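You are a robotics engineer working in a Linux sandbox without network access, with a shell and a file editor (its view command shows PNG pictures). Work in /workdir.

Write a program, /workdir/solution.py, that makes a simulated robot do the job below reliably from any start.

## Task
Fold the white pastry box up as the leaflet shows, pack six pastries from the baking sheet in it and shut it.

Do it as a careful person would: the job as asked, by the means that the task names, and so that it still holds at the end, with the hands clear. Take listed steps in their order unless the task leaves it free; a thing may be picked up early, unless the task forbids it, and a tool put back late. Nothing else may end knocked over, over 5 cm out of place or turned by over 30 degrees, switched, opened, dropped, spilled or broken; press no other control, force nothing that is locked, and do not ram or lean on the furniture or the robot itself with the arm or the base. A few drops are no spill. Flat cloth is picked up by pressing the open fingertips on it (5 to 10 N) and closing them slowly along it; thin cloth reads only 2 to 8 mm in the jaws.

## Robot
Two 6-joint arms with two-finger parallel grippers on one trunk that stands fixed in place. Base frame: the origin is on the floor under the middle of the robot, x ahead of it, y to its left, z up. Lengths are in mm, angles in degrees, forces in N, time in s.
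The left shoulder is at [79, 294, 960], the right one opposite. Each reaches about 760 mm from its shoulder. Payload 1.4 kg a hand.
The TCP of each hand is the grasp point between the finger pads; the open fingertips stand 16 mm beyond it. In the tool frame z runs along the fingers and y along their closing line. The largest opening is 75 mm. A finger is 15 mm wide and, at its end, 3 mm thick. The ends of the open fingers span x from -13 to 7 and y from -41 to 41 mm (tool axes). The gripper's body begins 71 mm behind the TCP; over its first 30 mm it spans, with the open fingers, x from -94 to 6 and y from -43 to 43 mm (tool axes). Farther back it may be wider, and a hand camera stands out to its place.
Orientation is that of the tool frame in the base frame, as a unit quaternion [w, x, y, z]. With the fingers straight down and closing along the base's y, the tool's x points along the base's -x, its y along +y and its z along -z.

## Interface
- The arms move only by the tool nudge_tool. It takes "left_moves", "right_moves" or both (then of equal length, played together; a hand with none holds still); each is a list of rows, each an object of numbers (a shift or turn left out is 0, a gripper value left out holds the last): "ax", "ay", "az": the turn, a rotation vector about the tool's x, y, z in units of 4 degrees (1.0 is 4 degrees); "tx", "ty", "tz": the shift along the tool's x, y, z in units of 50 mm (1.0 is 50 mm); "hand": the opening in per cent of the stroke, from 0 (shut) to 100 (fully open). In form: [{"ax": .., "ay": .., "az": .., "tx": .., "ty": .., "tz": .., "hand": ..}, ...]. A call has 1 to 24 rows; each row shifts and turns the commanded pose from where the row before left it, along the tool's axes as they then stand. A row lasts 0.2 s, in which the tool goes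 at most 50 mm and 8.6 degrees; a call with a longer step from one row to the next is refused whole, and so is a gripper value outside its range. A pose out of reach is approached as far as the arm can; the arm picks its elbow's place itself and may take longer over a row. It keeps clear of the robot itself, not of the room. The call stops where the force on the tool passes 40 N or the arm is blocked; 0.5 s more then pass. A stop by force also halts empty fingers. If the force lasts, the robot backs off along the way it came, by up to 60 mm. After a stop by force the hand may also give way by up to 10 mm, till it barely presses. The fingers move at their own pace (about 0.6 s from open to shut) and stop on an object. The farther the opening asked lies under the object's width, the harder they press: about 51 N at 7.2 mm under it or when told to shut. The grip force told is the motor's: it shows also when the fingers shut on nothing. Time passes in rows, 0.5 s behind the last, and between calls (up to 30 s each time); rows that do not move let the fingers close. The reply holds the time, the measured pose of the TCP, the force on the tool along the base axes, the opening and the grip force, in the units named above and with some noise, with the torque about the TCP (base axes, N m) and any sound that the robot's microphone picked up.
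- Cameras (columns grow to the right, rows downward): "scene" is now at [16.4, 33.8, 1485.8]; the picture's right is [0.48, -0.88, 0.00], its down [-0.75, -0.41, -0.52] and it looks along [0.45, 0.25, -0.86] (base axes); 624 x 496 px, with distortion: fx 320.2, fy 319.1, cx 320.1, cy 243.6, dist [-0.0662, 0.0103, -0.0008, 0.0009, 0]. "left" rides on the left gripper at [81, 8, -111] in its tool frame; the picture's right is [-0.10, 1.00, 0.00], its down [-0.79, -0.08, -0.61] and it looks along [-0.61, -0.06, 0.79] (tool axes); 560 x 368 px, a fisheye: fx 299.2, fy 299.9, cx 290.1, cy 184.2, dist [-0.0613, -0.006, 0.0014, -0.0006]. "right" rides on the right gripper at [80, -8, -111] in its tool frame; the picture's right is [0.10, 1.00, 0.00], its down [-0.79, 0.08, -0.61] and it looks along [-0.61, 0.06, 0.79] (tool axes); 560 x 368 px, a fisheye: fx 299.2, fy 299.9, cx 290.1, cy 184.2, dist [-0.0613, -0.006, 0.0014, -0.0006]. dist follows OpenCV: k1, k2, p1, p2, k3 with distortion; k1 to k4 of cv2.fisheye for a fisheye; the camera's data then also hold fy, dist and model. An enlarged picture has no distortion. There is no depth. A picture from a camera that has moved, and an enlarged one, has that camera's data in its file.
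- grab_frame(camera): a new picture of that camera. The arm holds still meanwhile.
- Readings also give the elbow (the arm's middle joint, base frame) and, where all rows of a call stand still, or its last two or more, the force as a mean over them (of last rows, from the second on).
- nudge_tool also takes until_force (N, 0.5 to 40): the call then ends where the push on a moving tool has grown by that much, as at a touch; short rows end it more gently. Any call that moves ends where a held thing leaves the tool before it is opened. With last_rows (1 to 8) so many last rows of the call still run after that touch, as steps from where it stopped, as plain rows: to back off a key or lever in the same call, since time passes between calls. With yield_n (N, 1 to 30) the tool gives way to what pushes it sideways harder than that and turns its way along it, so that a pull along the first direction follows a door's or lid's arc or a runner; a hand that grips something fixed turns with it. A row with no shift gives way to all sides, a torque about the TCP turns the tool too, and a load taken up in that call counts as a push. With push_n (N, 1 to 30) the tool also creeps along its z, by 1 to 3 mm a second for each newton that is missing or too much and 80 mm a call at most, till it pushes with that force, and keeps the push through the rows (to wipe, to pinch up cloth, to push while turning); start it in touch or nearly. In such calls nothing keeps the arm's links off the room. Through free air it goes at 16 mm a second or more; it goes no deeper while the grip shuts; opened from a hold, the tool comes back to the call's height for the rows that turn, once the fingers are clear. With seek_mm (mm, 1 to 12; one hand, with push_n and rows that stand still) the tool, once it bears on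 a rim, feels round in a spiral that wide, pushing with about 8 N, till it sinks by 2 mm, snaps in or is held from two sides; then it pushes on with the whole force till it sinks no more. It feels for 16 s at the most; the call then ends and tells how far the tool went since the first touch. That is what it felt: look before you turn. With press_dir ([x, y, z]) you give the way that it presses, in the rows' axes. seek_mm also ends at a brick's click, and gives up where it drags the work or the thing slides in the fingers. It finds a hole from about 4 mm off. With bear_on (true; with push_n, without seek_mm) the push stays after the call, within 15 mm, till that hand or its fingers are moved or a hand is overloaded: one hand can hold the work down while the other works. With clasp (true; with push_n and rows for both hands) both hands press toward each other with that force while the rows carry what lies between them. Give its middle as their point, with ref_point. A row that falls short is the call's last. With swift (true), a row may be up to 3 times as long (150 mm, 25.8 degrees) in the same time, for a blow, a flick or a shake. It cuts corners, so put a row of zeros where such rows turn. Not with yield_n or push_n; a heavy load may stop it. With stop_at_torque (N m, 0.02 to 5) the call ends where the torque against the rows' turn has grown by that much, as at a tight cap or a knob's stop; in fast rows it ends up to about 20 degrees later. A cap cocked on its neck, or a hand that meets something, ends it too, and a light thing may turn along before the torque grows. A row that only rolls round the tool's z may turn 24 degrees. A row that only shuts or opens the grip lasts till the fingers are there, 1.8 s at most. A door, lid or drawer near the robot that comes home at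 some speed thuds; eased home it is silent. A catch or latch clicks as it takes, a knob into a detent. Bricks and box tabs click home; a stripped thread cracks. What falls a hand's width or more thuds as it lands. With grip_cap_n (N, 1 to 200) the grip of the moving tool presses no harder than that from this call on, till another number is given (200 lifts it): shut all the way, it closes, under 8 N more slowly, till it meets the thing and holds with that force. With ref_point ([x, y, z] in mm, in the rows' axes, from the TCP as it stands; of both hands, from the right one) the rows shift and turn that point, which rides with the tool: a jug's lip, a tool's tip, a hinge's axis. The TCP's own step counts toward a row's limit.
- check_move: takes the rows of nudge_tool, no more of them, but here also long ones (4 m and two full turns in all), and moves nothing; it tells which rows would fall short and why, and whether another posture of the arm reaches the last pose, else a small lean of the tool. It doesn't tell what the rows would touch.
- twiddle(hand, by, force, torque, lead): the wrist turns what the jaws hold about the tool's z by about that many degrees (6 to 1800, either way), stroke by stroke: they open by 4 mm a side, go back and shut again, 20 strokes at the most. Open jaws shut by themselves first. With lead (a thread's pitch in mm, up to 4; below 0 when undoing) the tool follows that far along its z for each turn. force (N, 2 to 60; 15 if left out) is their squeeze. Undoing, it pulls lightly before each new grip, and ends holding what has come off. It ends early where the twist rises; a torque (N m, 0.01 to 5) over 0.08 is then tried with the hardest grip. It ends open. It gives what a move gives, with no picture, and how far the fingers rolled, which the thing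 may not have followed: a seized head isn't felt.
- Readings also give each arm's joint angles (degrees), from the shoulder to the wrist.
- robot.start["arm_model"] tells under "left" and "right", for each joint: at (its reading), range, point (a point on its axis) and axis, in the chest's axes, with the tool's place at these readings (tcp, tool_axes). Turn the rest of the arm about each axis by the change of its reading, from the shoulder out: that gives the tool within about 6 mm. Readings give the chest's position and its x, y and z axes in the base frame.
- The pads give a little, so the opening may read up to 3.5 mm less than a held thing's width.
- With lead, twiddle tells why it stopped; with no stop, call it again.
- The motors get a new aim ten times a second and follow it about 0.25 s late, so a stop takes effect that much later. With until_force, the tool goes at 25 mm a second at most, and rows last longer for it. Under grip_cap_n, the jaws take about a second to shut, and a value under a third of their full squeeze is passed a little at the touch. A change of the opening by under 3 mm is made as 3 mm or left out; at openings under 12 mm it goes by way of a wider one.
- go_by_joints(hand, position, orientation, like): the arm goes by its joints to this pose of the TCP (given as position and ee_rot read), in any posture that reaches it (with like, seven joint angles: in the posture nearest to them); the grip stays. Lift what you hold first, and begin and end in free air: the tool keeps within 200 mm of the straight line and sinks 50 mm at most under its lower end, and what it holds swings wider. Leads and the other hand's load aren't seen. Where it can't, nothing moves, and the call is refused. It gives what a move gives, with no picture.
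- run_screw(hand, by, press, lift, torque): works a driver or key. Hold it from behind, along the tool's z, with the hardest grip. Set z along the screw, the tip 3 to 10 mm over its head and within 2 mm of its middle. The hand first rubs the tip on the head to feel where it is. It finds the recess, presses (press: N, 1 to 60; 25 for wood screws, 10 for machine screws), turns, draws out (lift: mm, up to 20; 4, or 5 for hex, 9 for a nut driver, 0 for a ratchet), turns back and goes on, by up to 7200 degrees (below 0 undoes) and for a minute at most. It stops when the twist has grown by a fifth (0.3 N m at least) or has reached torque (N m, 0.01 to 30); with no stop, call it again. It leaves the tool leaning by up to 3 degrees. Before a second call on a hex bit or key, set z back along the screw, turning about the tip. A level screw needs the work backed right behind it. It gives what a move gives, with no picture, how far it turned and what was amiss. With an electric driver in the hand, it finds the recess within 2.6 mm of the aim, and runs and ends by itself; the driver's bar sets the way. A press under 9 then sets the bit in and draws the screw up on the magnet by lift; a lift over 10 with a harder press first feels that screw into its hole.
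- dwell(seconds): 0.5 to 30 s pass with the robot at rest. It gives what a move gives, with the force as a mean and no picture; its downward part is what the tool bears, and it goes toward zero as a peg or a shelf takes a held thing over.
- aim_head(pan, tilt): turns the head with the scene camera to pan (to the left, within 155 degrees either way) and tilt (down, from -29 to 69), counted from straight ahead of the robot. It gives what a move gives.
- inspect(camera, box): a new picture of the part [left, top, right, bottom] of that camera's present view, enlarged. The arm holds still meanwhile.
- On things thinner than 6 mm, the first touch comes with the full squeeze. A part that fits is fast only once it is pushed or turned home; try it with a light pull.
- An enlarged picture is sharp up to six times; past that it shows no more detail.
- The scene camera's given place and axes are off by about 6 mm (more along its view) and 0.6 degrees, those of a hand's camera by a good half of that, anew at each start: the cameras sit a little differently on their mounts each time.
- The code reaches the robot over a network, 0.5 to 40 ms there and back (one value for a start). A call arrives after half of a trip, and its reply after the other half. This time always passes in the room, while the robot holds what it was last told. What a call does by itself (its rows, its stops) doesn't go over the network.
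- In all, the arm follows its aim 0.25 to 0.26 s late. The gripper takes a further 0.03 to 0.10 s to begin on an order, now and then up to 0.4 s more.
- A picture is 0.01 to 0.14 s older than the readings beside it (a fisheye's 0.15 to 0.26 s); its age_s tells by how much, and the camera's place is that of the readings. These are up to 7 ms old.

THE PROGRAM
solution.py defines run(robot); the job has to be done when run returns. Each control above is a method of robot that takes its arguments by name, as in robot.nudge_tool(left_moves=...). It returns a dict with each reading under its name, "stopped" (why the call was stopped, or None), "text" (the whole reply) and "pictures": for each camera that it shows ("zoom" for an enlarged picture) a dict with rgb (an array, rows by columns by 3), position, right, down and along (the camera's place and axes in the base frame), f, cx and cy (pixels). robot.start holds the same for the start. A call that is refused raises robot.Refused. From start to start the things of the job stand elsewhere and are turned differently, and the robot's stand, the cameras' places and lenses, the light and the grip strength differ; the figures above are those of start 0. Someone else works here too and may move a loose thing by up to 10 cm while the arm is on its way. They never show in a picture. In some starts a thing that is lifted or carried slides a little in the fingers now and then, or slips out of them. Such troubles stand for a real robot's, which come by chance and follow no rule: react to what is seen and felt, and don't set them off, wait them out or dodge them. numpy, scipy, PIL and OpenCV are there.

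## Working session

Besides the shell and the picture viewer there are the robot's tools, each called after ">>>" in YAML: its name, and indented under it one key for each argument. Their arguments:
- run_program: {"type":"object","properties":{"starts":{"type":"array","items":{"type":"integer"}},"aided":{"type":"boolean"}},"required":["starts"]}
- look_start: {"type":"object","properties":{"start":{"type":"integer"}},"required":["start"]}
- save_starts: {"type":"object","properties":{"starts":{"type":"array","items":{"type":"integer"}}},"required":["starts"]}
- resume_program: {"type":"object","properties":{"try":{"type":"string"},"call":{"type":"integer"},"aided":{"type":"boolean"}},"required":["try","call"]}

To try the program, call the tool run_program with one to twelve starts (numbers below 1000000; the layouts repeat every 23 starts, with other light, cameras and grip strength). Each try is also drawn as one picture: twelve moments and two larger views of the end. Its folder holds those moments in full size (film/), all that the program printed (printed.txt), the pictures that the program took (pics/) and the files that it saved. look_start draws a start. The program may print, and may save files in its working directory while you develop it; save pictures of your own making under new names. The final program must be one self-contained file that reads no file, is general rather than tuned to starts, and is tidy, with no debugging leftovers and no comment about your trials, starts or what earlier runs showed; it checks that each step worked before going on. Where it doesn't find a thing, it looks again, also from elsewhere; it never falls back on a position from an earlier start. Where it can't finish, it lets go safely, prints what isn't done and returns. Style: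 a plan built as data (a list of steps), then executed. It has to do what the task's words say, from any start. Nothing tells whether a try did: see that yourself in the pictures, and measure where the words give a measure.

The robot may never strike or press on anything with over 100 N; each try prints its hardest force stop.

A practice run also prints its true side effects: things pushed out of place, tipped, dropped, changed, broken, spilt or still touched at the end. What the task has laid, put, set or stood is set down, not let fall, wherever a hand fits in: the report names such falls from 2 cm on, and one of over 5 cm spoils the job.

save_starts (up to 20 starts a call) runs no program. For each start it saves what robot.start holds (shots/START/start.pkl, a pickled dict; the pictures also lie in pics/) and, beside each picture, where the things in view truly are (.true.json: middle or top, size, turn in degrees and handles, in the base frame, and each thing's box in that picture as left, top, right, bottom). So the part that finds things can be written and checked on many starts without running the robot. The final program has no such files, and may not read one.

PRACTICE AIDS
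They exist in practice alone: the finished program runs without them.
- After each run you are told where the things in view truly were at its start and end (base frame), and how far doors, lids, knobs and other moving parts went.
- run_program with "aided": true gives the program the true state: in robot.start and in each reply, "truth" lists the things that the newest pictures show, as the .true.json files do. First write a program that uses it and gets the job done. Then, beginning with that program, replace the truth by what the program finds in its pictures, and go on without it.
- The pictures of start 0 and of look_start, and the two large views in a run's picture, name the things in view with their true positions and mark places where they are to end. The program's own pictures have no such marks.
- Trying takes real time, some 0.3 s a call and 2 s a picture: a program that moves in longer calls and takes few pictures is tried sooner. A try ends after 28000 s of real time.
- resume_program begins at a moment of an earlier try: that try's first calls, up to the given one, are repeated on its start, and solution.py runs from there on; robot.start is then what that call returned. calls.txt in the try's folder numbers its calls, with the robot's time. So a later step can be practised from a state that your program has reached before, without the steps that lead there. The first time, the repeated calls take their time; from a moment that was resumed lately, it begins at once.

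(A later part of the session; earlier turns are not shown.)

```bash
cd /workdir; cat src/g_plan.py; cat src/e_eyes.py
```

```text
# ---------------------------------------------------------------- the job

PLACES = [(u, v) for v in (36, -24) for u in (58, 0, -58)]


class Job(Hands):
    """The steps of the job. Each is one attempt, made on the state that the last look gave."""

    def __init__(self, body, eyes):
        super().__init__(body, eyes)
        self.bends = {}             # how far each crease was last bent
        self.laid = []              # where in the box pastries were set down
        self.calibrated = False

    def find_blank(self):
        self.body.park(*self.body.arms)
        self.box = self.seen = self.eyes.calibrate(self.eyes.survey())
        self.calibrated = True

    def prise_either(self):
        """Prise up the easier side, going on with one that has begun to rise; one that points away could not be grasped."""
        def away(name):
            crease = self.box.crease(name)
            return crease.out @ unit((crease.origin - self.left.points[0]) * vec(1, 1, 0))

        def ease(name):
            return min(self.rehearse(Job.lever, (name,), self.box), 7) + 2 * (self.box.fold(name) > 5) - away(name)

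        self.lever(max((name for name in SIDES if away(name) < 0.45), key=ease))

    def overbend(self, name, rest, most):
        """How far to bend the crease for it to come to rest at that angle."""
        if name in self.bends and self.box.fold(name) > 0.45 * self.bends[name]:
            to = self.bends[name] * rest / self.box.fold(name)
        else:
            to = rest / self.kept
        self.bends = {**self.bends, name: min(to, most)}
        return self.bends[name]

    def fold_side(self, name):
        first = next((side for side in SIDES if side in self.bends and self.box.fold(side) > 55), None)
        if first:
            self.kept = np.clip(self.box.fold(first) / self.bends[first], 0.45, 0.75)
        self.bend_side(name, self.overbend(name, UPRIGHT if first else 77, 165))

    def fold_ear(self, name):
        self.bend_ear(name, self.overbend(name, 88, 165))

    def fold_flap(self, name, rest, moment):
        self.bend_flap(name, self.overbend(name, rest, 165), moment)

    def packed(self):
        """The pastries that were laid in the box and lie well inside it."""
        inside = [place for place in self.pastries if (np.abs(self.box.local(place)[:2] - (0, 8)) < (78, 51)).all()]
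        return [place for place in inside if any(np.linalg.norm(self.box.local(place) - spot) < 30 for spot in self.laid)]

    def pack_one(self):
        packed = self.packed()
        loose = [place for place in self.pastries if not any(place is other for other in packed)]
        source = min(loose or [self.eyes.hidden_pastry(self.box, packed)], key=lambda place: np.linalg.norm(self.box.local(place)))
        spots = [(u + du, v + dv) for u, v in PLACES for du, dv in sorted(product((0, -5, 5, -10, 10), (0, -5, 5)), key=np.linalg.norm)]
        targets = [self.box.at(u, v, CARD + PASTRY_HEIGHT / 2) for u, v in spots]
        target = max(targets, key=lambda spot: min([np.linalg.norm((spot - place)[:2]) for place in packed] + [51]))
        arm, picking, placing = self.pastry_ways(source, target)
        self.carry_in(arm, self.pick_pastry(arm, picking, source), placing)
        self.laid = self.laid + [self.box.local(target)]
        self.lay_pastry(arm, placing)

    def shut(self):
        self.swing_lid()
        self.tuck()

    def rehearse(self, action, arguments, box):
        """The least margin that the action would have with the box at that pose; below 0 where it cannot be done."""
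        job = copy(self)
        job.body, job.eyes = Rehearsal(self.body), Foresight(self.eyes.room)
        job.left, job.right = job.body.arms
        job.pastries = [box.at(self.box.local(place)) if self.box.holds(place) else place for place in self.pastries]
        job.box = box
        job.expect({})
        try:
            action(job, *arguments)
        except OutOfReach:
            return -1.0
        return min(arm.tightest for arm in job.body.arms)

    def pose_for(self, step, slack):
        """The pose nearest to the step's station that is clear of the other things and lets the hands do the step."""
        box = self.box
        station = replace(step.station, folds=box.folds, yaw=box.yaw if step.station.yaw is None else step.station.yaw)
        poses = [station.moved(change) for change in product(range(-45, 46, 15), range(-75, 121, 15), step.turns)]
        leeways = self.eyes.room.leeway(box, [(pose.x, pose.y, pose.yaw) for pose in poses])
        ranked = [(station.apart(pose) + 6 * max(22 - leeway, 0), pose) for pose, leeway in zip(poses, leeways)
                  if leeway > -15 and pose.apart(box) > 8]
        tried = []
        for _, pose in sorted(ranked + [(station.apart(box) - slack, box)], key=lambda item: item[0]):
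            if pose is box or all(pose.apart(other) > 28 for _, other in tried if other is not box):
                tried.append((self.rehearse(step.action, step.arguments, pose) + 3 * (pose is box), pose))
                if tried[-1][0] >= step.margin or len(tried) >= 80:
                    break
        margin, pose = max(tried, key=lambda item: item[0])
        log('  pose', vec(pose.x, pose.y, pose.yaw), 'here' if pose is box else '', 'margin', margin, 'of', len(tried))  #D
        if margin < 2.1:
            raise OutOfReach("there is no place for the box at which the hands can do this")
        return pose

    def attempt(self, step):
        for slides in range(5 if step.station else 0):
            pose = self.pose_for(step, step.slack + 15 * slides)
            slide = Job.carry_toward if max(map(self.box.fold, SIDES)) >= PRISED else Job.drag_toward
            if pose is self.box or self.rehearse(slide, (pose,), self.box) < 0:
                break
            slide(self, pose)
            self.look()
        step.action(self, *step.arguments)


@dataclass
class Step:
    text: str
    done: callable              # tells from the job's last look whether the step is done
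    action: callable
    arguments: tuple = ()
    station: Box = None         # about where the box has to lie for it
    slack: float = 35           # how far off the box may be left
    turns: tuple = (0, -8, 8, -16, 16)
    margin: float = 7
    tries: int = 5


def stands(name, least):
    return lambda job: job.box.fold(name) >= least


def lid_over(least):
    return lambda job: job.box.fold("back wall") + job.box.fold("lid") >= least


def plan():
    across, along = Box(400, 290, -92), Box(425, 245, -12)
    steps = [Step("find the flat blank", lambda job: job.calibrated, Job.find_blank, tries=4),
             Step("prise a side up", lambda job: max(map(job.box.fold, SIDES)) >= PRISED, Job.prise_either, (), Box(440, 280, None), 60,
                  turns=(0,), tries=10)]
    for name in SIDES:
        steps += [Step(f"prise the {name} up", stands(name, PRISED), Job.lever, (name,), across, 60, tries=10)]
    for name in SIDES:
        steps += [Step(f"fold the {name} up", stands(name, 85), Job.fold_side, (name,), across, 45, tries=6)]
    for name in ("right back ear", "right front ear", "left back ear", "left front ear"):
        steps += [Step(f"fold the {name} in", stands(name, 81), Job.fold_ear, (name,), along, 60)]
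    return steps + [
        Step("fold the front wall up", stands("front wall", 42), Job.tip_up, ("front wall", 91, 10), Box(420, 300, 0),
             turns=(0, -6, 6, 12)),
        Step("roll the inner wall in till its tabs click", lambda job: job.box.rolled(), Job.roll_over, (),
             Box(410, 230, 22), 20),
        Step("fold the back wall and the lid up", stands("back wall", 12), Job.tip_up, ("back wall", 48, 1), Box(420, 270, -7),
             turns=(0, -6, 6)),
        Step("fold the lid's flap in", stands("lid flap", 52), Job.fold_flap, ("lid flap", 59, 0.36), Box(460, 245, 15)),
        Step("fold the lid's right wing in", stands("right lid wing", 87), Job.fold_flap, ("right lid wing", 92, 0.25), Box(365, 345, -86),
             60, (0, -10, 10, -20, -30)),
        Step("fold the lid's left wing in", stands("left lid wing", 87), Job.fold_flap, ("left lid wing", 92, 0.25), Box(365, 290, -80),
             90, (0, -10, 10, -20, 20)),
        Step("stand the back wall up", stands("back wall", 33), Job.stand_back_wall, (), Box(425, 240, 27), 15),
        Step("pack six pastries", lambda job: len(job.packed()) >= 6, Job.pack_one, (), Box(370, 170, 15), 70, tries=16),
        Step("shut the lid and tuck its flap in", lid_over(165), Job.shut, (), Box(425, 240, 27), 15, margin=4),
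        Step("press the lid home", lid_over(179), Job.press_lid, tries=4),
    ]


def carry_out(job, step):
    """Look, and try the step till it is seen to be done."""
    seen, troubles = True, (Failed, job.body.robot.Refused, ValueError, IndexError, cv2.error)
    for _ in range(step.tries):
        if seen and step.done(job):
            return True
        try:
            if seen:
                job.attempt(step)
        except troubles as reason:
            print(f"{step.text}: {reason}")
            log('FAILED', step.text, reason)  #D
            job.let_go()
        try:
            if job.calibrated:
                job.look()
            seen = True
        except troubles as reason:
            print(f"{step.text}: {reason}")
            log('BLIND', step.text, reason)  #D
            seen = False
    return seen and step.done(job)


def run(robot):
    body = Body(robot)
    job, steps = Job(body, Eyes(body)), plan()
    for number, step in enumerate(steps):
        if not carry_out(job, step):
            print("Not done: " + "; ".join(later.text for later in steps[number:]))
            return
    print("The box is folded, packed and shut.")


# ---------------------------------------------------------------- pastries

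PASTRY_HEIGHT = 19.0
PASTRY = np.array([(radius * np.cos(a), radius * np.sin(a), z) for radius, z in ((16, -9), (19.5, -5), (21, 0), (19.5, 4), (13, 9))
                   for a in np.arange(32) * np.pi / 16])
SHEET_FLOOR = TABLE + 4


def find_pastries(view, middle, reach, cell):
    """Middles of the round, golden things within reach of a point, with the tint of each."""
    steps = np.arange(-reach, reach + cell, cell)
    level = SHEET_FLOOR + PASTRY_HEIGHT / 2
    grid = np.dstack([*np.meshgrid(middle[0] + steps, middle[1] + steps, indexing="ij"), np.full((len(steps),) * 2, level)])
    pixels = view.pixels(grid)
    tint, red, _ = (sample(image, pixels) for image in colours(view))
    seen = (sample(view.hidden, pixels, 1) == 0).astype(np.float32)
    offsets = np.arange(-int(36 / cell), int(36 / cell) + 1) * cell
    radius = np.hypot(offsets, offsets[:, None])

    def mean(image, shape):
        shape = shape.astype(np.float32) / shape.sum()
        share = cv2.filter2D(seen, -1, shape, borderType=cv2.BORDER_CONSTANT)
        return np.where(share > 0.4, cv2.filter2D(image * seen, -1, shape, borderType=cv2.BORDER_CONSTANT) / (share + 1e-6), np.nan)

    disc, ring = radius < 17, (radius > 27) & (radius < 35)
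    core = mean(tint, disc)
    contrast = np.nan_to_num((mean(tint, ring) - core) * (mean(red, disc) < np.median(red) + 0.2)) * seen
    found = []
    while contrast.max() > 0.25:
        peak = np.unravel_index(np.argmax(contrast), contrast.shape)
        away = np.linalg.norm(grid - grid[peak], axis=-1)
        dough = np.argwhere((away < 29) & (tint < core[peak] + 0.4 * contrast[peak]) & (seen > 0))
        found.append((grid[0, 0] + cell * np.r_[(dough.mean(0)), 0], core[peak]))
        contrast[away < 36] = 0
    return found


def fit_pastry(view, place, reach=20):
    """The middle near that place at which a pastry's outline fits the picture best, or None."""
    rim, steps = PASTRY[ConvexHull(view.pixels(place + PASTRY)).vertices], np.arange(-reach, reach + 1.0)
    middles, image = place + np.array(list(product(steps, steps, [0]))), card_map(view)
    inner, outer = (view.pixels(middles[:, None] + rim * scale) for scale in (0.88, 1.12))
    fit = (np.clip(sample(image, outer) - sample(image, inner), 0, 0.4) * (sample(view.hidden, outer, 1) == 0)).mean(1)
    return middles[fit.argmax()] if fit.max() > 0.23 else None


# ---------------------------------------------------------------- measuring the arms' errors

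@dataclass
class HandShot:
    """A hand camera's picture with what is needed to place it once the arm's errors are known."""
    arm: Arm
    angles: np.ndarray
    read: View

    def view(self, offset, mount):
        tcp, axes = self.arm.chain(self.angles + offset)[:2]
        place, frame = self.arm.camera
        return replace(self.read, place=tcp + axes @ (place + mount[:3]), axes=axes @ turn(mount[3:]) @ frame)


def viewpoints(arm, box, count=8):
    """Widely differing poses from which the hand's camera sees the box, in a short order."""
    random, found, cloud = np.random.default_rng(1), [], box.cloud()
    for _ in range(2500):
        seen = box.at(random.uniform(-60, 60), random.uniform(-110, 110), 0)
        axes = downward(arm.bearing(seen) + random.uniform(-75, 75), random.uniform(-20, 30), random.uniform(-50, 50))
        along = axes @ arm.camera[1][:, 2]
        aim = Aim(seen - along * random.uniform(220, 330) + axes @ (TIP - arm.camera[0]), axes, STROKE)
        hull = aim.hull()
        free = hull[:, 2].min() > TABLE + 55 and hull[:, 0].min() > 200 and arm.room.spare(hull) > 25 and aim.clearance(cloud) > 35
        if along[2] < -0.55 and free:
            angles = arm.angles_for(aim, None, 12)
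            found += [(aim, angles[0])] if angles else []
        if len(found) == 80:
            break
    if len(found) < count:
        raise Failed(f"the {arm.name} hand cannot look at the box")
    angles = np.array([q for _, q in found])
    picked = [np.argmin(np.linalg.norm(angles - angles.mean(0), axis=1))]
    while len(picked) < count:
        picked.append(np.argmax(np.linalg.norm(angles[:, None] - angles[picked], axis=-1).min(1)))
    order = [picked.pop(0)]
    while picked:
        order.append(picked.pop(np.argmin(np.abs(angles[picked] - angles[order[-1]]).max(1))))
    return [found[index][0] for index in order]


def fit_arms(arms, sightings, box):
    """Joint offsets and camera mounts, and the blank's true pose, from views that were fitted with the blank at `box`."""
    spread = np.r_[np.tile([1, 0.8, 0.8, 2, 1.5, 2, 3, 3, 3, 0.3, 0.3, 0.3], 2), 15, 15, 2]
    roots = [np.linalg.cholesky(np.linalg.inv(np.linalg.inv(fit.information) + np.diag([0.6] * 3 + [0.15] * 3) ** 2)).T
             for _, fit in sightings]

    def split(values):
        return {arm: (values[12 * i:12 * i + 6], values[12 * i + 6:12 * i + 12]) for i, arm in enumerate(arms)}, box.moved(values[24:])

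    def misfit(values):
        errors, true_box = split(values)
        parts = [values / spread]
        for (shot, fit), root in zip(sightings, roots):
            view = shot.view(*errors[shot.arm])
            shift = box.at(true_box.local(view.place)) - fit.view.place
            parts.append(root @ np.r_[shift, turn_of(box.axes @ true_box.axes.T @ view.axes @ fit.view.axes.T)])
        return np.concatenate(parts)

    result = least_squares(misfit, np.zeros(len(spread)), x_scale=spread, loss="soft_l1", f_scale=2.0, max_nfev=12)
    log('  arms rms', np.sqrt(np.mean(result.fun[len(spread):] ** 2)), 'n', len(sightings), result.x[:6], result.x[12:18], result.x[24:])  #D
    return split(result.x)


# ---------------------------------------------------------------- looking

HEAD_POSES = [(14, 58), (30, 58), (-5, 58), (14, 45), (14, 68)]
HEAD_ERROR = [10, 10, 8, 0.7, 0.7, 1.2]


class Eyes:
    """The cameras, and what they have shown of the table."""

    def __init__(self, body):
        self.body = body
        self.error = np.zeros(6)        # what the head camera's given pose is off by
        self.room = self.wide = None

    def placed(self, picture):
        view = View.of(picture).moved(self.error)
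        view.hidden = paint(view, [part for arm in self.body.arms for part in arm_parts(arm)], 2)
        return view

    def overview(self):
        self.wide = self.placed(self.body.robot.grab_frame(camera="scene")["pictures"]["scene"])
        return self.wide

    def close_up(self, box):
        pixels = self.wide.pixels(np.vstack([box.on(name, FACES[name]) for name in PANELS]))
        size = vec(*self.wide.rgb.shape[1::-1])
        half = size * min(0.5, ((np.ptp(pixels, axis=0) / 2 + 12) / size).max())
        middle = np.clip((pixels.min(0) + pixels.max(0)) / 2, half, size - half)
        corners = [int(value) for value in (*(middle - half), *(middle + half))]
        return self.placed(self.body.robot.inspect(camera="scene", box=corners)["pictures"]["zoom"])

    def hand_shot(self, arm):
        view = View.of(self.body.robot.grab_frame(camera=arm.name)["pictures"][arm.name])
        axes = view.axes @ arm.camera[1].T
        tcp = view.place - axes @ arm.camera[0]
        view.hidden = paint(view, [part @ axes.T + tcp for part in hand_parts(arm.gap)], 9)
        arm.note(tcp, axes, arm.q)
        return HandShot(arm, arm.true_angles() - arm.offset, view)

    def chart(self, box):
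        self.room = Room(self.overview())
        self.room.update(self.wide, box)
        for arm in self.body.arms:
            arm.room = self.room

    def survey(self):
        """Find the flat blank, wherever it lies."""
        for pan, tilt in HEAD_POSES:
            self.body.take(self.body.robot.aim_head(pan=pan, tilt=tilt))
            room = Room(self.overview())
            for pose in room.search(self.wide, Box(430, 200, 0), np.arange(0, 360, 5), 400)[:2]:
                view = self.close_up(pose)
                box = fit_box(room, view, pose, {}, (14, 9, 5, 3)).box
                if fit_view(room, view, box, HEAD_ERROR).good(120):
                    self.chart(box)
                    return box
        raise Failed("the blank is not to be seen")

    def lies_still(self, box):
        fit = fit_box(self.room, self.close_up(box), box, {}, (14, 9, 5, 3))
        return fit.box.apart(box) < 5 and fit_view(self.room, fit.view, box, HEAD_ERROR).good(120)

    def calibrate(self, box):
        """Look at the flat blank from both hands, and bring the arms and the head's camera into one frame by it."""
        body, sightings = self.body, []
        for arm in body.arms:
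            good = []
            for aim in viewpoints(arm, box):
                body.travel({arm: aim}, rest=1)
                shot = self.hand_shot(arm)
                fit = fit_view(self.room, shot.view(arm.offset, arm.mount), box, [10, 10, 10, 3, 3, 3])
                log('  ', arm.name, fit.matched, fit.expected, fit.view.place - shot.read.place)  #D
                good += [(shot, fit)] if fit.good(80, 0.35) else []
            body.park(arm)
            if len(good) < 4 or not self.lies_still(box):
                raise Failed(f"the {arm.name} hand did not see the blank where it lay")
            sightings += good
        errors, true_box = fit_arms(body.arms, sightings, box)
        for arm in body.arms:
            arm.offset, arm.mount = errors[arm]
            arm.aim = Aim(*arm.pose(), arm.gap)
        view = self.close_up(box)
        change = true_box.axes @ box.axes.T
        view = replace(view, place=true_box.at(box.local(view.place)), axes=change @ view.axes)
        fit, given = fit_view(self.room, view, true_box, HEAD_ERROR), View.of(view.lens)
        self.error = np.r_[fit.view.place - given.place, turn_of(fit.view.axes @ given.axes.T)]
        log('  head', self.error, fit.matched, fit.expected)  #D
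        self.chart(true_box)
        return true_box

    def measure(self, view, box, doubts):
        """Fit the box to the picture; `doubts` gives the range of each fold that may have changed."""
        if box.rolled() and "inner wall" in doubts:
            rolled = self.measure(view, box, {name: span for name, span in doubts.items() if name not in ROLLED})
            sprung = self.measure(view, box.folded({"inner wall": 60}), doubts)
            return sprung if sprung.merit() > rolled.merit() + 10 else rolled
        first = fit_box(self.room, view, box, {}, (12, 8, 5), apart_from(doubts))
        box = first.box if first.good(70, 0.5) else fit_box(self.room, view, box, {}, (12, 8, 5)).box
        for name in filter(doubts.get, NAMES):
            box = box.folded({name: scan_fold(self.room, view, box, name, *doubts[name])})
        locked = box.locked()
        loose = {name: 4 if name in doubts else 1.5 for name in NAMES if (name in doubts or box.fold(name)) and name not in locked}
        return fit_box(self.room, view, box.folded(locked), loose, (5, 3, 2, 2))

    def guesses(self, shapes):
        """Rounds of poses to fit from: where the box should lie, then its silhouettes nearby, then anywhere."""
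        yield shapes
        for turns, radius, count in ((np.arange(-30, 31, 6), 160, 2), (np.arange(0, 360, 5), 400, 6)):
            yield from zip(*[self.room.search(self.wide, shape, turns, radius)[:count] for shape in shapes])

    def remeasure(self, fit):
        """The fit, or a clearly better one in which any of the folds has changed."""
        folds = {name: (angle - 30, angle + 30) for name, angle in fit.box.folds.items() if angle and name not in fit.box.locked()}
        other = self.measure(fit.view, fit.box, folds)
        return other if other.merit() > fit.merit() + 6 else fit

    def find(self, last, box, doubts):
        """The box as it now is, given how it last showed and how it should be by now."""
        changes = {name: box.fold(name) - last.fold(name) for name in doubts}
        shares = (0, 0.5, 1) if max(map(abs, changes.values()), default=0) > 6 else (0,)
        shapes = [box.folded({name: box.fold(name) - share * change for name, change in changes.items()}) for share in shares]
        self.overview()
        best = framed = None
        for number, poses in enumerate(self.guesses(shapes)):
            fits = []
            for pose in poses:
                if framed is None or pose.apart(framed) > 50:
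                    view, framed = self.close_up(pose), pose
                starts = [pose] + ([scan_pose(self.room, view, pose, apart_from(doubts))] if number else [])
                fits += [self.measure(view, start, doubts) for start in starts]
                if max(fits, key=Fit.merit).good(150, 0.9):
                    break
            fit = max(fits, key=Fit.merit)
            fit = fit if fit.good(150, 0.95) else self.remeasure(fit)
            best = max(fit, best or fit, key=Fit.merit)
            self.quality = best.matched, best.expected  #D
            if best.good(100, 0.68 if number else 0.9):
                self.room.update(self.wide, best.box)
                return best.box
        raise Failed("the box is not to be seen")

    def glance(self, box, doubts, reach=8):
        """The box as far as it shows past the hands, or None where it is not within reach of where it should be."""
        fit = self.measure(self.close_up(box), box, doubts)
        self.quality = fit.matched, fit.expected  #D
        if fit.expected < 50:
            return box
        return fit.box if fit.good(0, 0.5) and fit.box.apart(box) < reach else None

    def resting(self, view, box, found):
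        """The pastries among those found that lie on the table, each at the level of what it lies on."""
        def floor(place):
            return TABLE + CARD if box.holds(place) else SHEET_FLOOR if lookup(self.room.free, place) < -26 else TABLE

        return [view.onto(place, floor(place) + PASTRY_HEIGHT / 2) for place, _ in found
                if lookup(self.room.inside, place) > 10 or box.holds(place)]

    def pastries(self, box):
        """The pastries that the last overview shows."""
        found = find_pastries(self.wide, (450, 50), 520, CELL / 2)
        return self.resting(self.wide, box, [(place, tint) for place, tint in found if tint < self.room.tint - 0.12])

    def hand_view(self, arm):
        self.body.go(arm, arm.aim, rest=1)
        return self.hand_shot(arm).view(arm.offset, arm.mount)

    def pastry_near(self, arm, place):
        """The pastry in front of the hand, as its camera sees it."""
        seen = fit_pastry(self.hand_view(arm), place)
        if seen is None:
            raise Failed("the pastry is no longer there")
        return seen

    def hidden_pastry(self, box, known):
        """A pastry about the box that the head does not see, sought with the hands' cameras."""
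        for arm in self.body.arms:
            for aim in viewpoints(arm, box, 4):
                self.body.travel({arm: aim})
                view = self.hand_view(arm)
                for place in self.resting(view, box, find_pastries(view, box.at(0, 0), 220, CELL / 2)):
                    if all(np.linalg.norm(place - other) > 35 for other in known) and fit_pastry(view, place, 8) is not None:
                        self.body.park(arm)
                        return place
            self.body.park(arm)
        raise Failed("no further pastry is to be seen")


class Foresight:
    """Stands in for the eyes in a rehearsal: everything is as expected."""

    def __init__(self, room):
        self.room = room

    def glance(self, box, *_):
        return box

    def pastry_near(self, arm, place):
        return place

    def hidden_pastry(self, box, known):
        return box.at(0, -150, PASTRY_HEIGHT / 2)
```

```bash
cd /workdir; cat src/f_hands.py
```

```text
# ---------------------------------------------------------------- moves of the hands

WALL_HEIGHT, FLAP_LENGTH = 43.1, 35.1
SIDES = ("left side", "right side")
PRISED = 22                 # from this angle on the fingers get round a side
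UPRIGHT = 89
PASTRY_GRIP = 3
LOW_CARRY, CARRY = 31, 62   # how high a pastry is lifted to clear the other pastries, and the walls
ROLLING = [((75, 3, 2), 15, 1.5), ((88, 10, 8), 15, 3.5), ((89, 25, 13), 17, 5), ((90, 44, 13), 20, 6),    # the front's three folds,
           ((90, 62, 15), 23, 7.5), ((90, 80, 18), 23, 10), ((90, 92, 26), 20, 12), ((90, 94, 42), 16, 11)]  # the finger's tilt and force
RAISING = [(28, 3, 28), (44, 7, 28), (60, 10, 28), (76, 11, 28), (88, 14, 32)]      # back wall, lid, and the pushing finger's tilt
SWINGING = [(90, 28, 38), (90, 43, 44), (90, 57, 46)]
SHUT = {"back wall": 87.5, "lid": 95, "lid flap": 85}


def finger(side, gap):
    return TIP + Y * side * gap / 2


def above(aim, height=HOVER):
    return aim.idle().shifted(Z * max(height - aim.point[2], 0))


def arc(first, last, step):
    return np.linspace(first, last, 2 + int(abs(last - first) / step))


@dataclass
class Grasp:
    """Where and how the fingers pinch a panel."""
    name: str
    length: float
    side: int
    along: float = 0.0
    slant: float = 0.0
    depth: float = 14.0

    def aim(self, box, fold, push=0.0, moment=0.0):
        crease = box.crease(self.name).slid(self.along)
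        inward = crease.axis * np.sin(np.radians(self.slant)) - crease.way(fold) * np.cos(np.radians(self.slant))
        return Aim(crease.point(fold, self.length), frame(inward, self.side * crease.way(fold + 90)), 0,
                   TIP - Z * self.depth, -Z * push, crease.axis * moment)

    def entry(self, box, fold):
        """The open fingers astride the edge of the panel as it now stands."""
        angle, crease = box.fold(self.name), box.crease(self.name).slid(self.along)
        aside = self.depth * np.tan(np.radians(fold - angle))
        point = crease.point(angle, self.length) + crease.way(fold + 90) * aside / 2
        return replace(self.aim(box, fold), point=point, gap=22 + abs(aside))


class Hands:
    """What the hands do with the box; `seen` is its state at the last look, `box` its state as expected since."""

    def __init__(self, body, eyes):
        self.body, self.eyes = body, eyes
        self.left, self.right = body.arms
        self.box = self.seen = None
        self.doubts = {}            # the range of each fold that may have changed since the last look
        self.pastries = []
        self.levers = []            # the tries to prise a side up; like ones take turns in being brisk and gentle
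        self.kept = 0.585           # the share of a long bend that a crease keeps

    def look(self):
        self.body.park(*self.body.arms)
        self.box = self.seen = self.eyes.find(self.seen, self.box, self.doubts)
        self.doubts, self.pastries = {}, self.eyes.pastries(self.box)
        self.body.things = self.box.cloud()

    def check_unmoved(self):
        if self.eyes.glance(self.box, self.doubts) is None:
            raise Failed("the box has been moved")

    def doubt(self, name, low, high):
        self.doubts = {**self.doubts, name: (low, high)}

    def expect(self, changes):
        self.box = self.box.folded(changes)
        self.body.things = self.box.cloud()

    def approach(self, goals):
        self.body.travel(goals)
        self.check_unmoved()

    def let_go(self):
        """Take all force off, open the hands that hold something, and draw them back and up."""
        for arm in self.body.arms:
            if arm.here().clearance(self.body.things) < 60 or arm.pose()[0][2] < HOVER:
                loose = replace(arm.here(), gap=min(arm.gap + 24, STROKE) if arm.gap > 1 else 0)
                with suppress(Failed):
                    self.body.insist(arm, loose.shifted(Z), rest=3, grip_cap_n=25)
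                with suppress(Failed):
                    self.body.insist(arm, loose.back(45), pace=12)
                with suppress(Failed):
                    self.body.insist(arm, arm.over(arm.aim, arm.aim.point[2] + 70), pace=15)

    def press(self, arm, aim):
        """Come down gently on the aim's point and take up its force; returns the hand's allowance."""
        drift = self.body.guide(arm, aim.idle().shifted(Z * 9), np.zeros(3), np.array([X, Y]), pace=35)
        self.body.go(arm, aim.idle().shifted(drift), aim.shifted(drift), pace=6)
        return drift

    def unpress(self, arm):
        """Take the force off where the hand now is, then lift it."""
        self.body.insist(arm, replace(arm.aim.idle(), point=arm.pose(arm.aim.at)[0] + Z * 2), pace=15)
        self.body.go(arm, arm.over(arm.aim, TABLE + 70))

    def hold(self, arm, spots, others, force=9, leans=(30, 40, 50)):
        """Press the box on the table with the shut fingers, clear of the other hand's aims."""
        def aims(option):
            lean, swing, roll, spot = option
            point = self.box.at(*spot, CARD)
            away = turn(Z * swing) @ unit((point - arm.points[0]) * vec(1, 1, 0))
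            axes = frame(away * np.sin(np.radians(lean)) - Z * np.cos(np.radians(lean)), cross(Z, away)) @ turn(Z * roll)
            corners = TIP + np.array([(x, y, 0) for x in (-5, 6) for y in (-2.5, 2.5)])
            aim = Aim(point, axes, 0, corners[np.argmin(corners @ axes[2])], -Z * force)
            return [above(aim, TABLE + 70), aim]

        option = arm.best(product(leans, (0, 25, -25, 70, -70), (0, 180, 90, -90), spots), aims, others, self.box.cloud())
        over, aim = aims(option)
        self.approach({arm: over})
        self.press(arm, aim)
        log('  hold', option, arm.miss(), 'F', arm.push())  #D

    def pinch(self, entry, held, grip=25):
        """Go in along the fingers and shut them on the card."""
        arm = self.left
        self.body.go(arm, entry.back(30), entry, pace=20)
        self.body.go(arm, replace(entry, gap=0), rest=1, grip_cap_n=grip)
        self.body.go(arm, replace(held, gap=0), rest=2, pace=8)
        log('  pinch', arm.gap, arm.miss(), arm.push())  #D
        if not self.body.grips(arm, 1.2, 6):
            raise Failed("the fingers missed the card")

    def release(self, aim, gap=40, back=45):
        self.body.go(self.left, aim)
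        self.body.go(self.left, *[replace(aim, gap=gap)] * 3, aim.back(back, gap=gap))

    def take(self, names, length, folds, then, depth=14.0, things=None):
        """Pinch one of the panels by its edge, at one of the angles, so that the aims of then(grasp) are in reach."""
        box, width = self.box, 42 if length == WALL_HEIGHT else 25

        def aims(option):
            grasp, fold = option
            entry = grasp.entry(box, fold)
            return [entry.back(30), entry, grasp.aim(box, fold)] + then(grasp)

        options = [(Grasp(name, length, side, along, slant, depth), fold)
                   for fold, slant, along, name, side in product(folds, (0, 20, -20, 35, -35), (0, width, -width), names, (1, -1))
                   if -12 < fold - box.fold(name) < 38]
        grasp, fold = option = self.left.best(options, aims, things=things)
        log('  take', option)  #D
        over, entry, held = aims(option)[:3]
        self.approach({self.left: self.left.over(over, TABLE + 75)})
        self.doubt(grasp.name, box.fold(grasp.name) - 12, max(box.fold(grasp.name) + 12, fold + 8, 75))
        self.pinch(entry, held)
        self.expect({grasp.name: fold})
        return grasp

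    def swing(self, grasp, to, push=3, moment=0.0):
        """Fold the pinched panel to that angle."""
        self.body.go(self.left, *[grasp.aim(self.box, fold, push, moment) for fold in arc(self.box.fold(grasp.name), to, 15)[1:]], pace=20)
        self.expect({grasp.name: to})

    def drag_toward(self, goal, force=10):
        """Press the fingertips on the flat blank and slide it toward that place, which does not turn it."""
        arm, before = self.left, self.box
        goal = replace(before, x=goal.x, y=goal.y)
        friction = 0.4 * force * unit(goal.at(0, 0) - before.at(0, 0))

        def aims(option):
            lean, swing, spot = option
            first = Aim(before.at(*spot, CARD), downward(arm.bearing(before.at(*spot)) + swing, lean), 0, TIP + X * 6, -Z * force)
            last = replace(first, point=goal.at(*spot, CARD), force=first.force + friction)
            return [above(first, TABLE + 60), first, replace(first, force=last.force), last, above(last, TABLE + 60)]

        spots = [(0, 0), (0, 60), (0, -60), (55, 0), (-55, 0), (0, 170)]
        over, first, *path, _ = aims(arm.best(product((10, 20, 32), (0, 35, -35), spots), aims, things=before.cloud()))
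        self.approach({arm: over})
        self.press(arm, first)
        self.box = goal
        self.body.go(arm, *path, pace=18, rest=2)
        log('    dragged', arm.miss(), arm.push())  #D
        self.unpress(arm)

    def carry_toward(self, goal):
        """Slide the box by a side toward that pose, as far as one grasp allows."""
        route, before = self.eyes.room.route(self.box, goal), self.box
        walls = [name for name in SIDES if before.fold(name) >= PRISED]
        folds = (UPRIGHT,) if max(map(before.fold, walls)) > 60 else (35, 45, 55, 65, 75)
        for share, carried in product((1, 0.7, 0.45, 0.25), (UPRIGHT, 70) if len(folds) > 1 else folds):
            poses = route[:int(np.ceil(share * len(route)))]
            with suppress(OutOfReach):
                grasp = self.take(walls, WALL_HEIGHT, folds, lambda grasp: [grasp.aim(pose, carried) for pose in [before] + poses]
                                  + [grasp.aim(poses[-1], carried).back(45)], things=before.cloud(*SIDES))
                break
        else:
            raise OutOfReach("the left hand cannot slide the box")
        self.swing(grasp, carried, 1)
        self.body.go(self.left, *[grasp.aim(pose, carried) for pose in poses], pace=20)
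        self.box = poses[-1]
        self.expect({grasp.name: max(before.fold(grasp.name), 0.52 * carried)})
        self.release(grasp.aim(self.box, carried))

    def lever(self, name, force=17):
        """Prise a side up by its edge while the other fingertip holds the card down behind its crease."""
        arm, angle = self.left, self.box.fold(name)
        flat = angle < 5
        gentle, self.levers = self.levers.count((name, flat)) % 2, self.levers + [(name, flat)]
        squeeze, dip, drag, pace = (13, 1, 0.2, 12) if gentle else (15 if flat else 9, 0, 0.25, 20)
        back = 8.5 if flat else min(40, STROKE - 7 - WALL_HEIGHT * np.cos(np.radians(angle)))
        crease = self.box.crease(name)
        anchor = crease.origin - back * crease.out + Z * (CARD / 2)

        def reach(fold):
            edge = crease.point(fold, WALL_HEIGHT) - anchor
            return np.hypot(edge @ crease.out, edge[2]), np.arctan2(edge[2], edge @ crease.out)

        span, rise = reach(angle)
        height = span * np.sin(rise + (np.arcsin(CARD / span) if flat else 0))
        stroke = [(np.degrees(rise - np.arcsin(height / span)), np.sqrt(span ** 2 - height ** 2))
                  for span, rise in map(reach, np.arange(angle, 91, 5))]
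        stroke = [(lean, gap) for lean, gap in stroke if lean <= (34 if flat else 40)]
        (first, opening), (last, _) = stroke[0], stroke[-1]
        wide, drift = min(STROKE, opening + 9), np.zeros(3)

        def aim(option, lean, gap, spread, push, pull=0.0):
            along, side = option
            axes = turn(crease.axis * lean) @ frame(-Z, side * crease.out)
            return Aim(anchor + Z + along * crease.axis + drift, axes, gap, finger(-side, spread), -push * (Z + pull * crease.out))

        toward = -np.sign(crease.axis @ (crease.origin - arm.points[0]))
        options = [(toward * along, side) for along in (25, 0, -25, 50, -50) for side in (1, -1)
                   if lookup(self.eyes.room.free, crease.slid(toward * along).point(0, WALL_HEIGHT + 10)) > 12
                   and lookup(self.eyes.room.inside, anchor + toward * along * crease.axis) > 25]
        option = arm.best(options, lambda option: [aim(option, lean, wide, wide, force) for lean in (first - 1, last)],
                          things=self.box.cloud(*family(name)))
        self.approach({arm: above(aim(option, first - 1, wide, wide, 0), TABLE + 70)})
        self.doubt(name, angle - 5, angle + 35)
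        drift = self.press(arm, aim(option, first - 1, wide, wide, force))
        tell = lambda what: log('    ', what, self.body.reply['left_gripper_force'], 'gap', arm.gap, 'anchor', self.box.local(arm.pose(finger(-option[1], arm.gap))[0]), 'outer', self.box.local(arm.pose(finger(option[1], arm.gap))[0]), 'F', arm.push() @ self.box.axes, spy(self, 'bw ls rs'))  #D
        log('  lever', option, angle, 'exp', opening, drift); tell('pressed')  #D
        self.body.insist(arm, aim(option, first - dip, opening - 9, opening, force, drag), rest=2, grip_cap_n=squeeze)
        tell('closed')  #D
        tight = np.clip(opening - arm.gap, -3, 6) + (6 if flat else 2.5)
        self.body.go(arm, *[aim(option, lean, gap - tight, gap, force, drag) for lean, gap in stroke[1::2] + stroke[-1:]], pace=pace)
        tell('stroke')  #D
        self.body.wait(2)
        self.body.insist(arm, aim(option, last, STROKE, STROKE, 0.6 * force), pace=15)
        self.body.go(arm, aim(option, last, STROKE, STROKE, 0), pace=15, rest=1)
        self.expect({name: angle + 15})

    def bend_side(self, name, to):
        """Bend a side well past upright and keep it there a while, so that it springs back less far."""
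        rest, ears = self.kept * to, family(name)[1:]
        for most in (to, to - 4, to - 8, to - 14):
            with suppress(OutOfReach):
                grasp = self.take([name], WALL_HEIGHT, (UPRIGHT, 75, 65, 55, 45, 35),
                                  lambda grasp: [grasp.aim(self.box, most, 8), grasp.aim(self.box, rest)],
                                  things=self.box.cloud(*family(name)))
                break
        else:
            raise OutOfReach(f"the left hand cannot bend the {name}")
        self.doubt(name, 15, 115)
        for ear in ears:
            self.doubt(ear, -30, 15)
        self.swing(grasp, 115, 4)
        self.swing(grasp, most, 7)
        log('    bent', to, most, self.left.miss(), turn_of(self.left.pose()[1] @ self.left.aim.axes.T))  #D
        self.body.wait(10 + min(2 * (to - most), 20))
        self.swing(grasp, rest + 2, 2)
        self.expect(dict.fromkeys(ears, -10))
        self.release(grasp.aim(self.box, rest + 2))

    def bend_ear(self, name, to):
        """Pinch an ear from above and roll the hand about its crease, while the other hand holds the blank."""
        arm, angle, rest = self.left, max(self.box.fold(name), self.box.fold(name) / 4), self.kept * to + 3
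        upright = self.box.folded({PANELS[name].parent: UPRIGHT})
        spot = (143 if "right" in name else -143, 104 if "back" in name else -105, CARD / 2)
< truncated lines 282-451 >
...ares], pace=20)
        self.box = box
        self.expect({name: rest})
        self.release(grasp.aim(self.box, rest), 36, 40)

    def pastry_ways(self, source, target):
        """The hand that moves a pastry best, with its aims round the pastry and over its place in the box."""
        walls = self.box.cloud()
        things = np.vstack([walls] + [place + PASTRY for place in self.pastries if np.linalg.norm(place - source) > 1])

        def aim(arm, point, lean, swing, gap):
            """The fingers close across the way they lean, their lower corners just over the pastry's foot."""
            axes = downward(arm.bearing(point) + swing, lean)
            at = vec(-1, 0, 10)
            corner = (TIP + X * 6 - at) @ axes[2]
            return Aim(point + Z * (3.5 - PASTRY_HEIGHT / 2 - corner), axes, gap, at)

        def in_sight(arm, aim):
            camera = aim.back(60).tcp() + aim.axes @ arm.camera[0]
            return cKDTree(walls).query(np.linspace(source + Z * 10, camera, 30))[0].min() > 10

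        def way(arm, point, lean, gap, seen):
            aims = [aim(arm, point, lean, swing, gap) for swing in (0, 20, -20, 40, -40, 65, -65, 90, -90)]
            return arm.best([aim for aim in aims if not seen or in_sight(arm, aim)],
                            lambda aim: [aim.back(60), aim, aim.shifted(Z * CARRY)], things=things)

        choices = []
        for lean, arm in product((15, 24, 32, 40), (self.right, self.left)):
            trial = copy(arm)
            with suppress(OutOfReach):
                ways = way(trial, source, lean, 58 if self.box.holds(source) else 68, True), way(trial, target + Z * 2, lean, 50, False)
                choices.append((trial.tightest, arm, *ways))
                if trial.tightest > 8:
                    break
        if not choices:
            raise OutOfReach("no hand reaches both the pastry and its place in the box")
        margin, arm, picking, placing = max(choices, key=lambda choice: choice[0])
        arm.tightest = margin
        log('  pastry', arm.name, 'lean', np.degrees(np.arccos(-picking.axes[2, 2])), margin, source, self.box.local(target))  #D
        return arm, picking, placing

    def pick_pastry(self, arm, picking, source):
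        """Close the fingers softly on the pastry; returns the aim at which they hold it."""
        self.approach({arm: picking.back(60)})
        picking = picking.shifted(self.eyes.pastry_near(arm, source) - source)
        drift = self.body.guide(arm, picking.back(28), np.zeros(3), np.eye(3), 1, 20)
        drift = self.body.guide(arm, picking, drift, np.eye(3))
        log('    at', picking.point, arm.miss(), drift)  #D
        self.body.go(arm, picking.shifted(drift, gap=0), rest=14, grip_cap_n=PASTRY_GRIP)
        log('    grip', arm.gap, self.body.reply.get(arm.name + '_gripper_force'))  #D
        if not self.body.grips(arm, 25, 52):
            raise Failed("the fingers missed the pastry")
        return arm.aim

    def carry_in(self, arm, held, placing):
        """Carry the pastry low over the table, and lift it only to pass the box's wall."""
        inside = replace(placing, gap=0).shifted(Z * LOW_CARRY)
        line = [held.shifted(Z * LOW_CARRY).toward(inside, share) for share in np.linspace(0, 1, 13)]
        low = line[:1] + list(takewhile(lambda aim: aim.clearance(self.body.things) > 50 and arm.margin([aim]) > 1
                                        and self.eyes.room.spare(aim.hull()) > 0, line[1:]))
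        self.body.go(arm, low[0], pace=15)
        self.body.go(arm, low[-1])
        try:
            self.check_unmoved()
        except Failed:
            self.body.go(arm, low[0], held.shifted(Z * 2), pace=20)
            raise
        high = [aim.shifted(Z * (CARRY - LOW_CARRY) * (not self.box.holds(held.point))) for aim in line[len(low) - 1:]]
        if arm.margin(high) > 1 and all(aim.clearance(self.body.things) > 3 and self.eyes.room.spare(aim.hull()) > 0 for aim in high):
            self.body.go(arm, high[0], high[-1], inside, pace=28)
        else:
            log('    by joints', len(low), arm.margin(high))  #D
            self.body.go(arm, high[0])
            self.body.travel({arm: high[-1]})
            self.body.go(arm, inside, pace=25)

    def lay_pastry(self, arm, placing):
        drift = self.body.guide(arm, arm.aim, np.zeros(3), np.eye(3))
        self.body.go(arm, placing.shifted(drift, gap=0), pace=10)
        gap = min(max(arm.gap, 36) + 11, 56)
        log('    set', arm.gap, arm.miss() + drift, arm.push())  #D
        self.body.go(arm, placing.shifted(drift, gap=gap), rest=3)
        self.body.go(arm, placing.back(55).shifted(drift, gap=gap), pace=15)

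    def lid_tool(self, tilt, lean):
        """Tool axes that close across the lid's crease, the fingers pointing back by tilt and to the left by lean."""
        crease = self.box.crease("back wall")
        return turn(crease.axis * tilt) @ turn(crease.out * lean) @ frame(-Z, crease.out)

    def lifting(self, wall, lid, tilt):
        """One fingertip behind the flap keeps the back wall and the lid at these angles."""
        crease, flap = self.box.crease("back wall"), self.box.fold("lid flap") + 2
        shape = self.box.folded({"back wall": wall, "lid": lid, "lid flap": flap})
        point, normal = shape.on("lid flap", (70, 278, 0)), shape.crease("lid flap").way(flap + 90)
        lever = cross(crease.axis, point - shape.crease("lid" if wall > 80 else "back wall").origin) @ normal
        return Aim(point, self.lid_tool(-tilt, min(0, 1.2 * (tilt - 38))), 0, TIP - Y * 2, normal * 160 / lever)

    def behind(self, wall, lid):
        """The fingertip a little way off the flap."""
        touch = self.lifting(wall, lid, 28)
        return touch.idle().shifted(-18 * unit(touch.force))

    def raise_lid(self, *further):
        """Swing the back wall upright by the lid's flap while the other hand holds the front wall; returns the hand's allowance."""
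        left, right, box = self.left, self.right, self.box
        back, now = box.axes[:, 1], (box.fold("back wall"), box.fold("lid"))
        stages = [(wall, max(lid, now[1]), tilt) for wall, lid, tilt in RAISING if wall > min(now[0] + 4, 87)]

        def clamp(option):
            aim = Aim(box.at(option[1], -73.3, 28), self.lid_tool(0, option[0]), 26)
            return [aim.back(45), aim]

        over, held = clamp(right.best(product((-35, -25, -45), (-60, -40, -78)), clamp, things=box.on("left side", FACES["left side"])))
        near = left.best([self.behind(*now)], lambda near: [near] + [self.lifting(*stage) for stage in (*stages, *further)])
        self.approach({right: above(over, TABLE + 100), left: left.over(near.shifted(back * 10), near.point[2] + 45)})
        self.doubts = {**self.doubts, "back wall": (now[0] - 5, 98), "lid": (now[1] - 5, 100), "lid flap": (10, 100)}
        self.body.go(right, over, held, pace=20)
        self.body.go(right, replace(held, gap=0), rest=1, grip_cap_n=40)
        self.body.go(right, replace(held, gap=0, force=-4 * Z), pace=10)
        drift = self.body.guide(left, near, np.zeros(3), np.array([back, Z]), pace=20)
        for stage in stages:
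            drift = self.body.guide(left, self.lifting(*stage), drift, np.array([back, Z]), 1)
            log('    raised', vec(*stage), left.miss() @ box.axes, spy(self, 'bw l lf'))  #D
        return drift

    def unclamp(self):
        loose = replace(self.right.aim.idle(), gap=26)
        away = loose.back(20).shifted(Z * 12)
        self.body.go(self.right, loose, loose, loose, away, away.shifted(Z * 20 - self.box.axes[:, 1] * 90))

    def stand_back_wall(self):
        """Keep the back wall upright a while, then let it sink back as far as it will."""
        drift = self.raise_lid()
        self.body.wait(10)
        rest = self.behind(38, 6)
        self.body.go(self.left, *[self.lifting(*stage).shifted(drift) for stage in RAISING[-2:0:-1]], rest, pace=14)
        self.body.go(self.left, self.left.over(rest.shifted(self.box.axes[:, 1] * 10), rest.point[2] + 60))
        self.unclamp()
        self.expect({"back wall": 46, "lid": 11})

    def swing_lid(self):
        """Bring the lid over the box, and leave it held there by the left fingertip."""
        drift, plane = self.raise_lid(*SWINGING), np.array([self.box.axes[:, 1], Z])
        self.unclamp()
        for stage in SWINGING:
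            drift = self.body.guide(self.left, self.lifting(*stage), drift, plane, 1 + 2 * (stage == SWINGING[-1]))
            log('    raised', vec(*stage), self.left.miss() @ self.box.axes, spy(self, 'bw l lf'))  #D
        self.expect({"back wall": 90, "lid": SWINGING[-1][1]})

    def tuck(self):
        """Take the lid over with one fingertip and push its flap in with the other, while the left hand backs the box."""
        self.box = self.lid_seen(self.box.fold("lid"))
        left, right, box = self.left, self.right, self.box
        hinge, back, lid = box.crease("lid"), box.axes[:, 1], box.fold("lid")
        bending = [(63, 44, 38, 0), (66, 42, 27, 0), (66, 29, 27, 0.4), (66, 19, 27, 1), (66, 9, 27, 2.6),
                   (67, -7, 27, 7.5), (73, -6, 25, 8), (79, -5, 24, 8)]

        def astride(option, lid, ahead, depth, push=0.0, down=1.2):
            """The front fingertip is that far ahead of the lid's edge and under its face; the rear one lies on the lid."""
            lean, u = option
            point = box.folded({"lid": lid}).on("lid", (u, 263 + ahead, depth))
            axes = self.lid_tool(np.degrees(np.arcsin(depth / STROKE)) + lid - 90, lean)
            weight = down * hinge.way(lid + 90)
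            return Aim(point, axes, STROKE, finger(-1, STROKE) + X * 5, weight - push * hinge.way(lid),
                       cross(STROKE * axes[:, 1] / 1000, weight))

        def taking(option, lid, down=0.0):
            return astride(option, lid, 15, 64, 0, down)

        def aims(option):
            first = taking(option, lid - 4)
            return [first.shifted(Z * 30 - back * 85), first.shifted(Z * 25), first, astride(option, 91, 2, -4, 0, 12)] + [
                astride(option, *stage) for stage in bending]

        def backing(tilt, force):
            axes = turn(-hinge.axis * tilt) @ frame(-Z, cross(-Z, back))
            return Aim(box.at(option[1], 78, 33), axes, 50, TIP - X * 4, -force * (back + 0.3 * Z))

        def backs(tilt):
            return [backing(tilt, 0).shifted(Z * 70 + back * 30), backing(tilt, 0).shifted(back * 20), backing(tilt, 16)]

        option = right.best(product((-25, -30, -35, -40), (-50, -40)), aims)
        stop = left.best([42, 35, 50], backs, aims(option)[2:])
        log('  tuck', option, stop, right.margin(aims(option)))  #D
        before, over, first = aims(option)[:3]
        self.body.travel({right: before})
        self.body.go(right, over, pace=20)
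        log('    over', right.miss() @ box.axes, spy(self, 'bw l lf'))  #D
        drift = self.body.guide(right, first, np.zeros(3), np.array([back, Z]))
        log('    first', drift @ box.axes, right.miss() @ box.axes, spy(self, 'bw l lf'))  #D
        self.body.go(right, taking(option, lid + 1).shifted(drift), pace=8)
        log('    touch', right.miss() @ box.axes, spy(self, 'bw l lf'))  #D
        self.body.move({right: [taking(option, lid + 1, 1.2).shifted(drift)], left: [left.aim.idle().shifted(Z * 10)]}, pace=6)
        self.body.go(left, left.aim.shifted(Z * 30 + back * 60), pace=20)
        log('    handed', spy(self, 'bw l lf'))  #D
        self.body.travel({left: backs(stop)[0]})
        self.body.go(left, backs(stop)[1], backing(stop, 0.5), pace=15)
        lower = 0.0
        for stage in bending:
            aim, way = astride(option, *stage), hinge.way(stage[0] + 90)
            self.body.persist({right: [aim.shifted(drift - lower * way)], left: [backing(stop, max(0.5, aim.force @ back))]},
                              pace=1.3 if 0.5 < stage[3] < 3 else 8, grip_cap_n=200)
            miss = right.pose(aim.at)[0] + lower * way - aim.point
            drift = drift - 0.7 * (miss - (miss @ hinge.axis) * hinge.axis if stage[3] < 1 else (miss @ way) * way)
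            log('    bend', vec(*stage), 'miss', vec(miss @ hinge.way(stage[0]), miss @ way), 'F', right.push() @ box.axes, spy(self, 'bw l lf'))  #D
            if stage == bending[0]:
                rear, under = right.pose(finger(1, STROKE) + X * 5)[0], hinge.way(self.lid_seen(stage[0]).fold("lid") + 90)
                lower = np.clip((hinge.origin - rear) @ under - CARD / 2, -4, 7)
                log('    lower', lower)  #D
        drift = drift - lower * way
        self.body.persist({right: [astride(option, 80, 0, 23, 0, 2).shifted(drift)], left: [backing(stop, 0.5)]}, pace=8)
        for stage in ((82, 2, 7, 0, 2), (86, 2, 2, 0, 4), (90, 2, -3, 0, 8)):
            self.body.insist(right, astride(option, *stage).shifted(drift), pace=6)
            log('    home', stage[0], right.push() @ box.axes, spy(self, 'bw l lf'))  #D
        self.body.insist(left, backing(stop, 4), pace=8)
        self.body.wait(10)
        self.body.insist(left, backing(stop, 0), pace=8)
        self.body.go(left, *backs(stop)[1::-1], pace=15)
        self.expect(SHUT)
        self.unpress(right)

    def press_lid(self):
        """Press the tucked lid down behind its front edge with the shut fingers."""
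        box, home = self.box, self.box.folded(SHUT)

        def aims(arm, option):
            lean, swing, u = option
            axes = downward(arm.bearing(box.at(0, 0)) + swing, lean)
            near, down = (Aim(shape.on("lid", (u, 238, 0)), axes, 0, TIP + X * 5) for shape in (box, home))
            return [near.shifted(Z * 45), near.shifted(Z * 10), replace(down, force=-Z * 12)]

        for arm in self.body.arms:
            with suppress(OutOfReach):
                option = arm.best(product((10, 20, 32), (0, 30, -30), (0, -35, 35)), lambda option: aims(arm, option))
                break
        else:
            raise OutOfReach("no hand reaches the lid")
        over, near, pressing = aims(arm, option)
        self.approach({arm: over})
        self.doubt("lid", box.fold("lid") - 4, 100)
        drift = self.body.guide(arm, near, np.zeros(3), np.array([X, Y]))
        self.body.go(arm, pressing.idle().shifted(drift), pace=4)
        self.body.insist(arm, pressing.shifted(drift), pace=6)
        self.body.wait(10)
        log('    pressed', arm.miss(), arm.push(), spy(self, 'bw l lf'))  #D
        self.expect(SHUT)
        self.unpress(arm)

    def lid_seen(self, expected):
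        """The box as it shows while a hand holds its lid at about that angle."""
        seen = self.eyes.glance(self.box.folded({"lid": expected}), {"lid": (expected - 12, expected + 12), "lid flap": (45, 85)}, 14)
        if seen is None:
            raise Failed("the box has slid away")
        return seen.folded({"back wall": 90, "lid": seen.fold("lid") + seen.fold("back wall") - 90})
```

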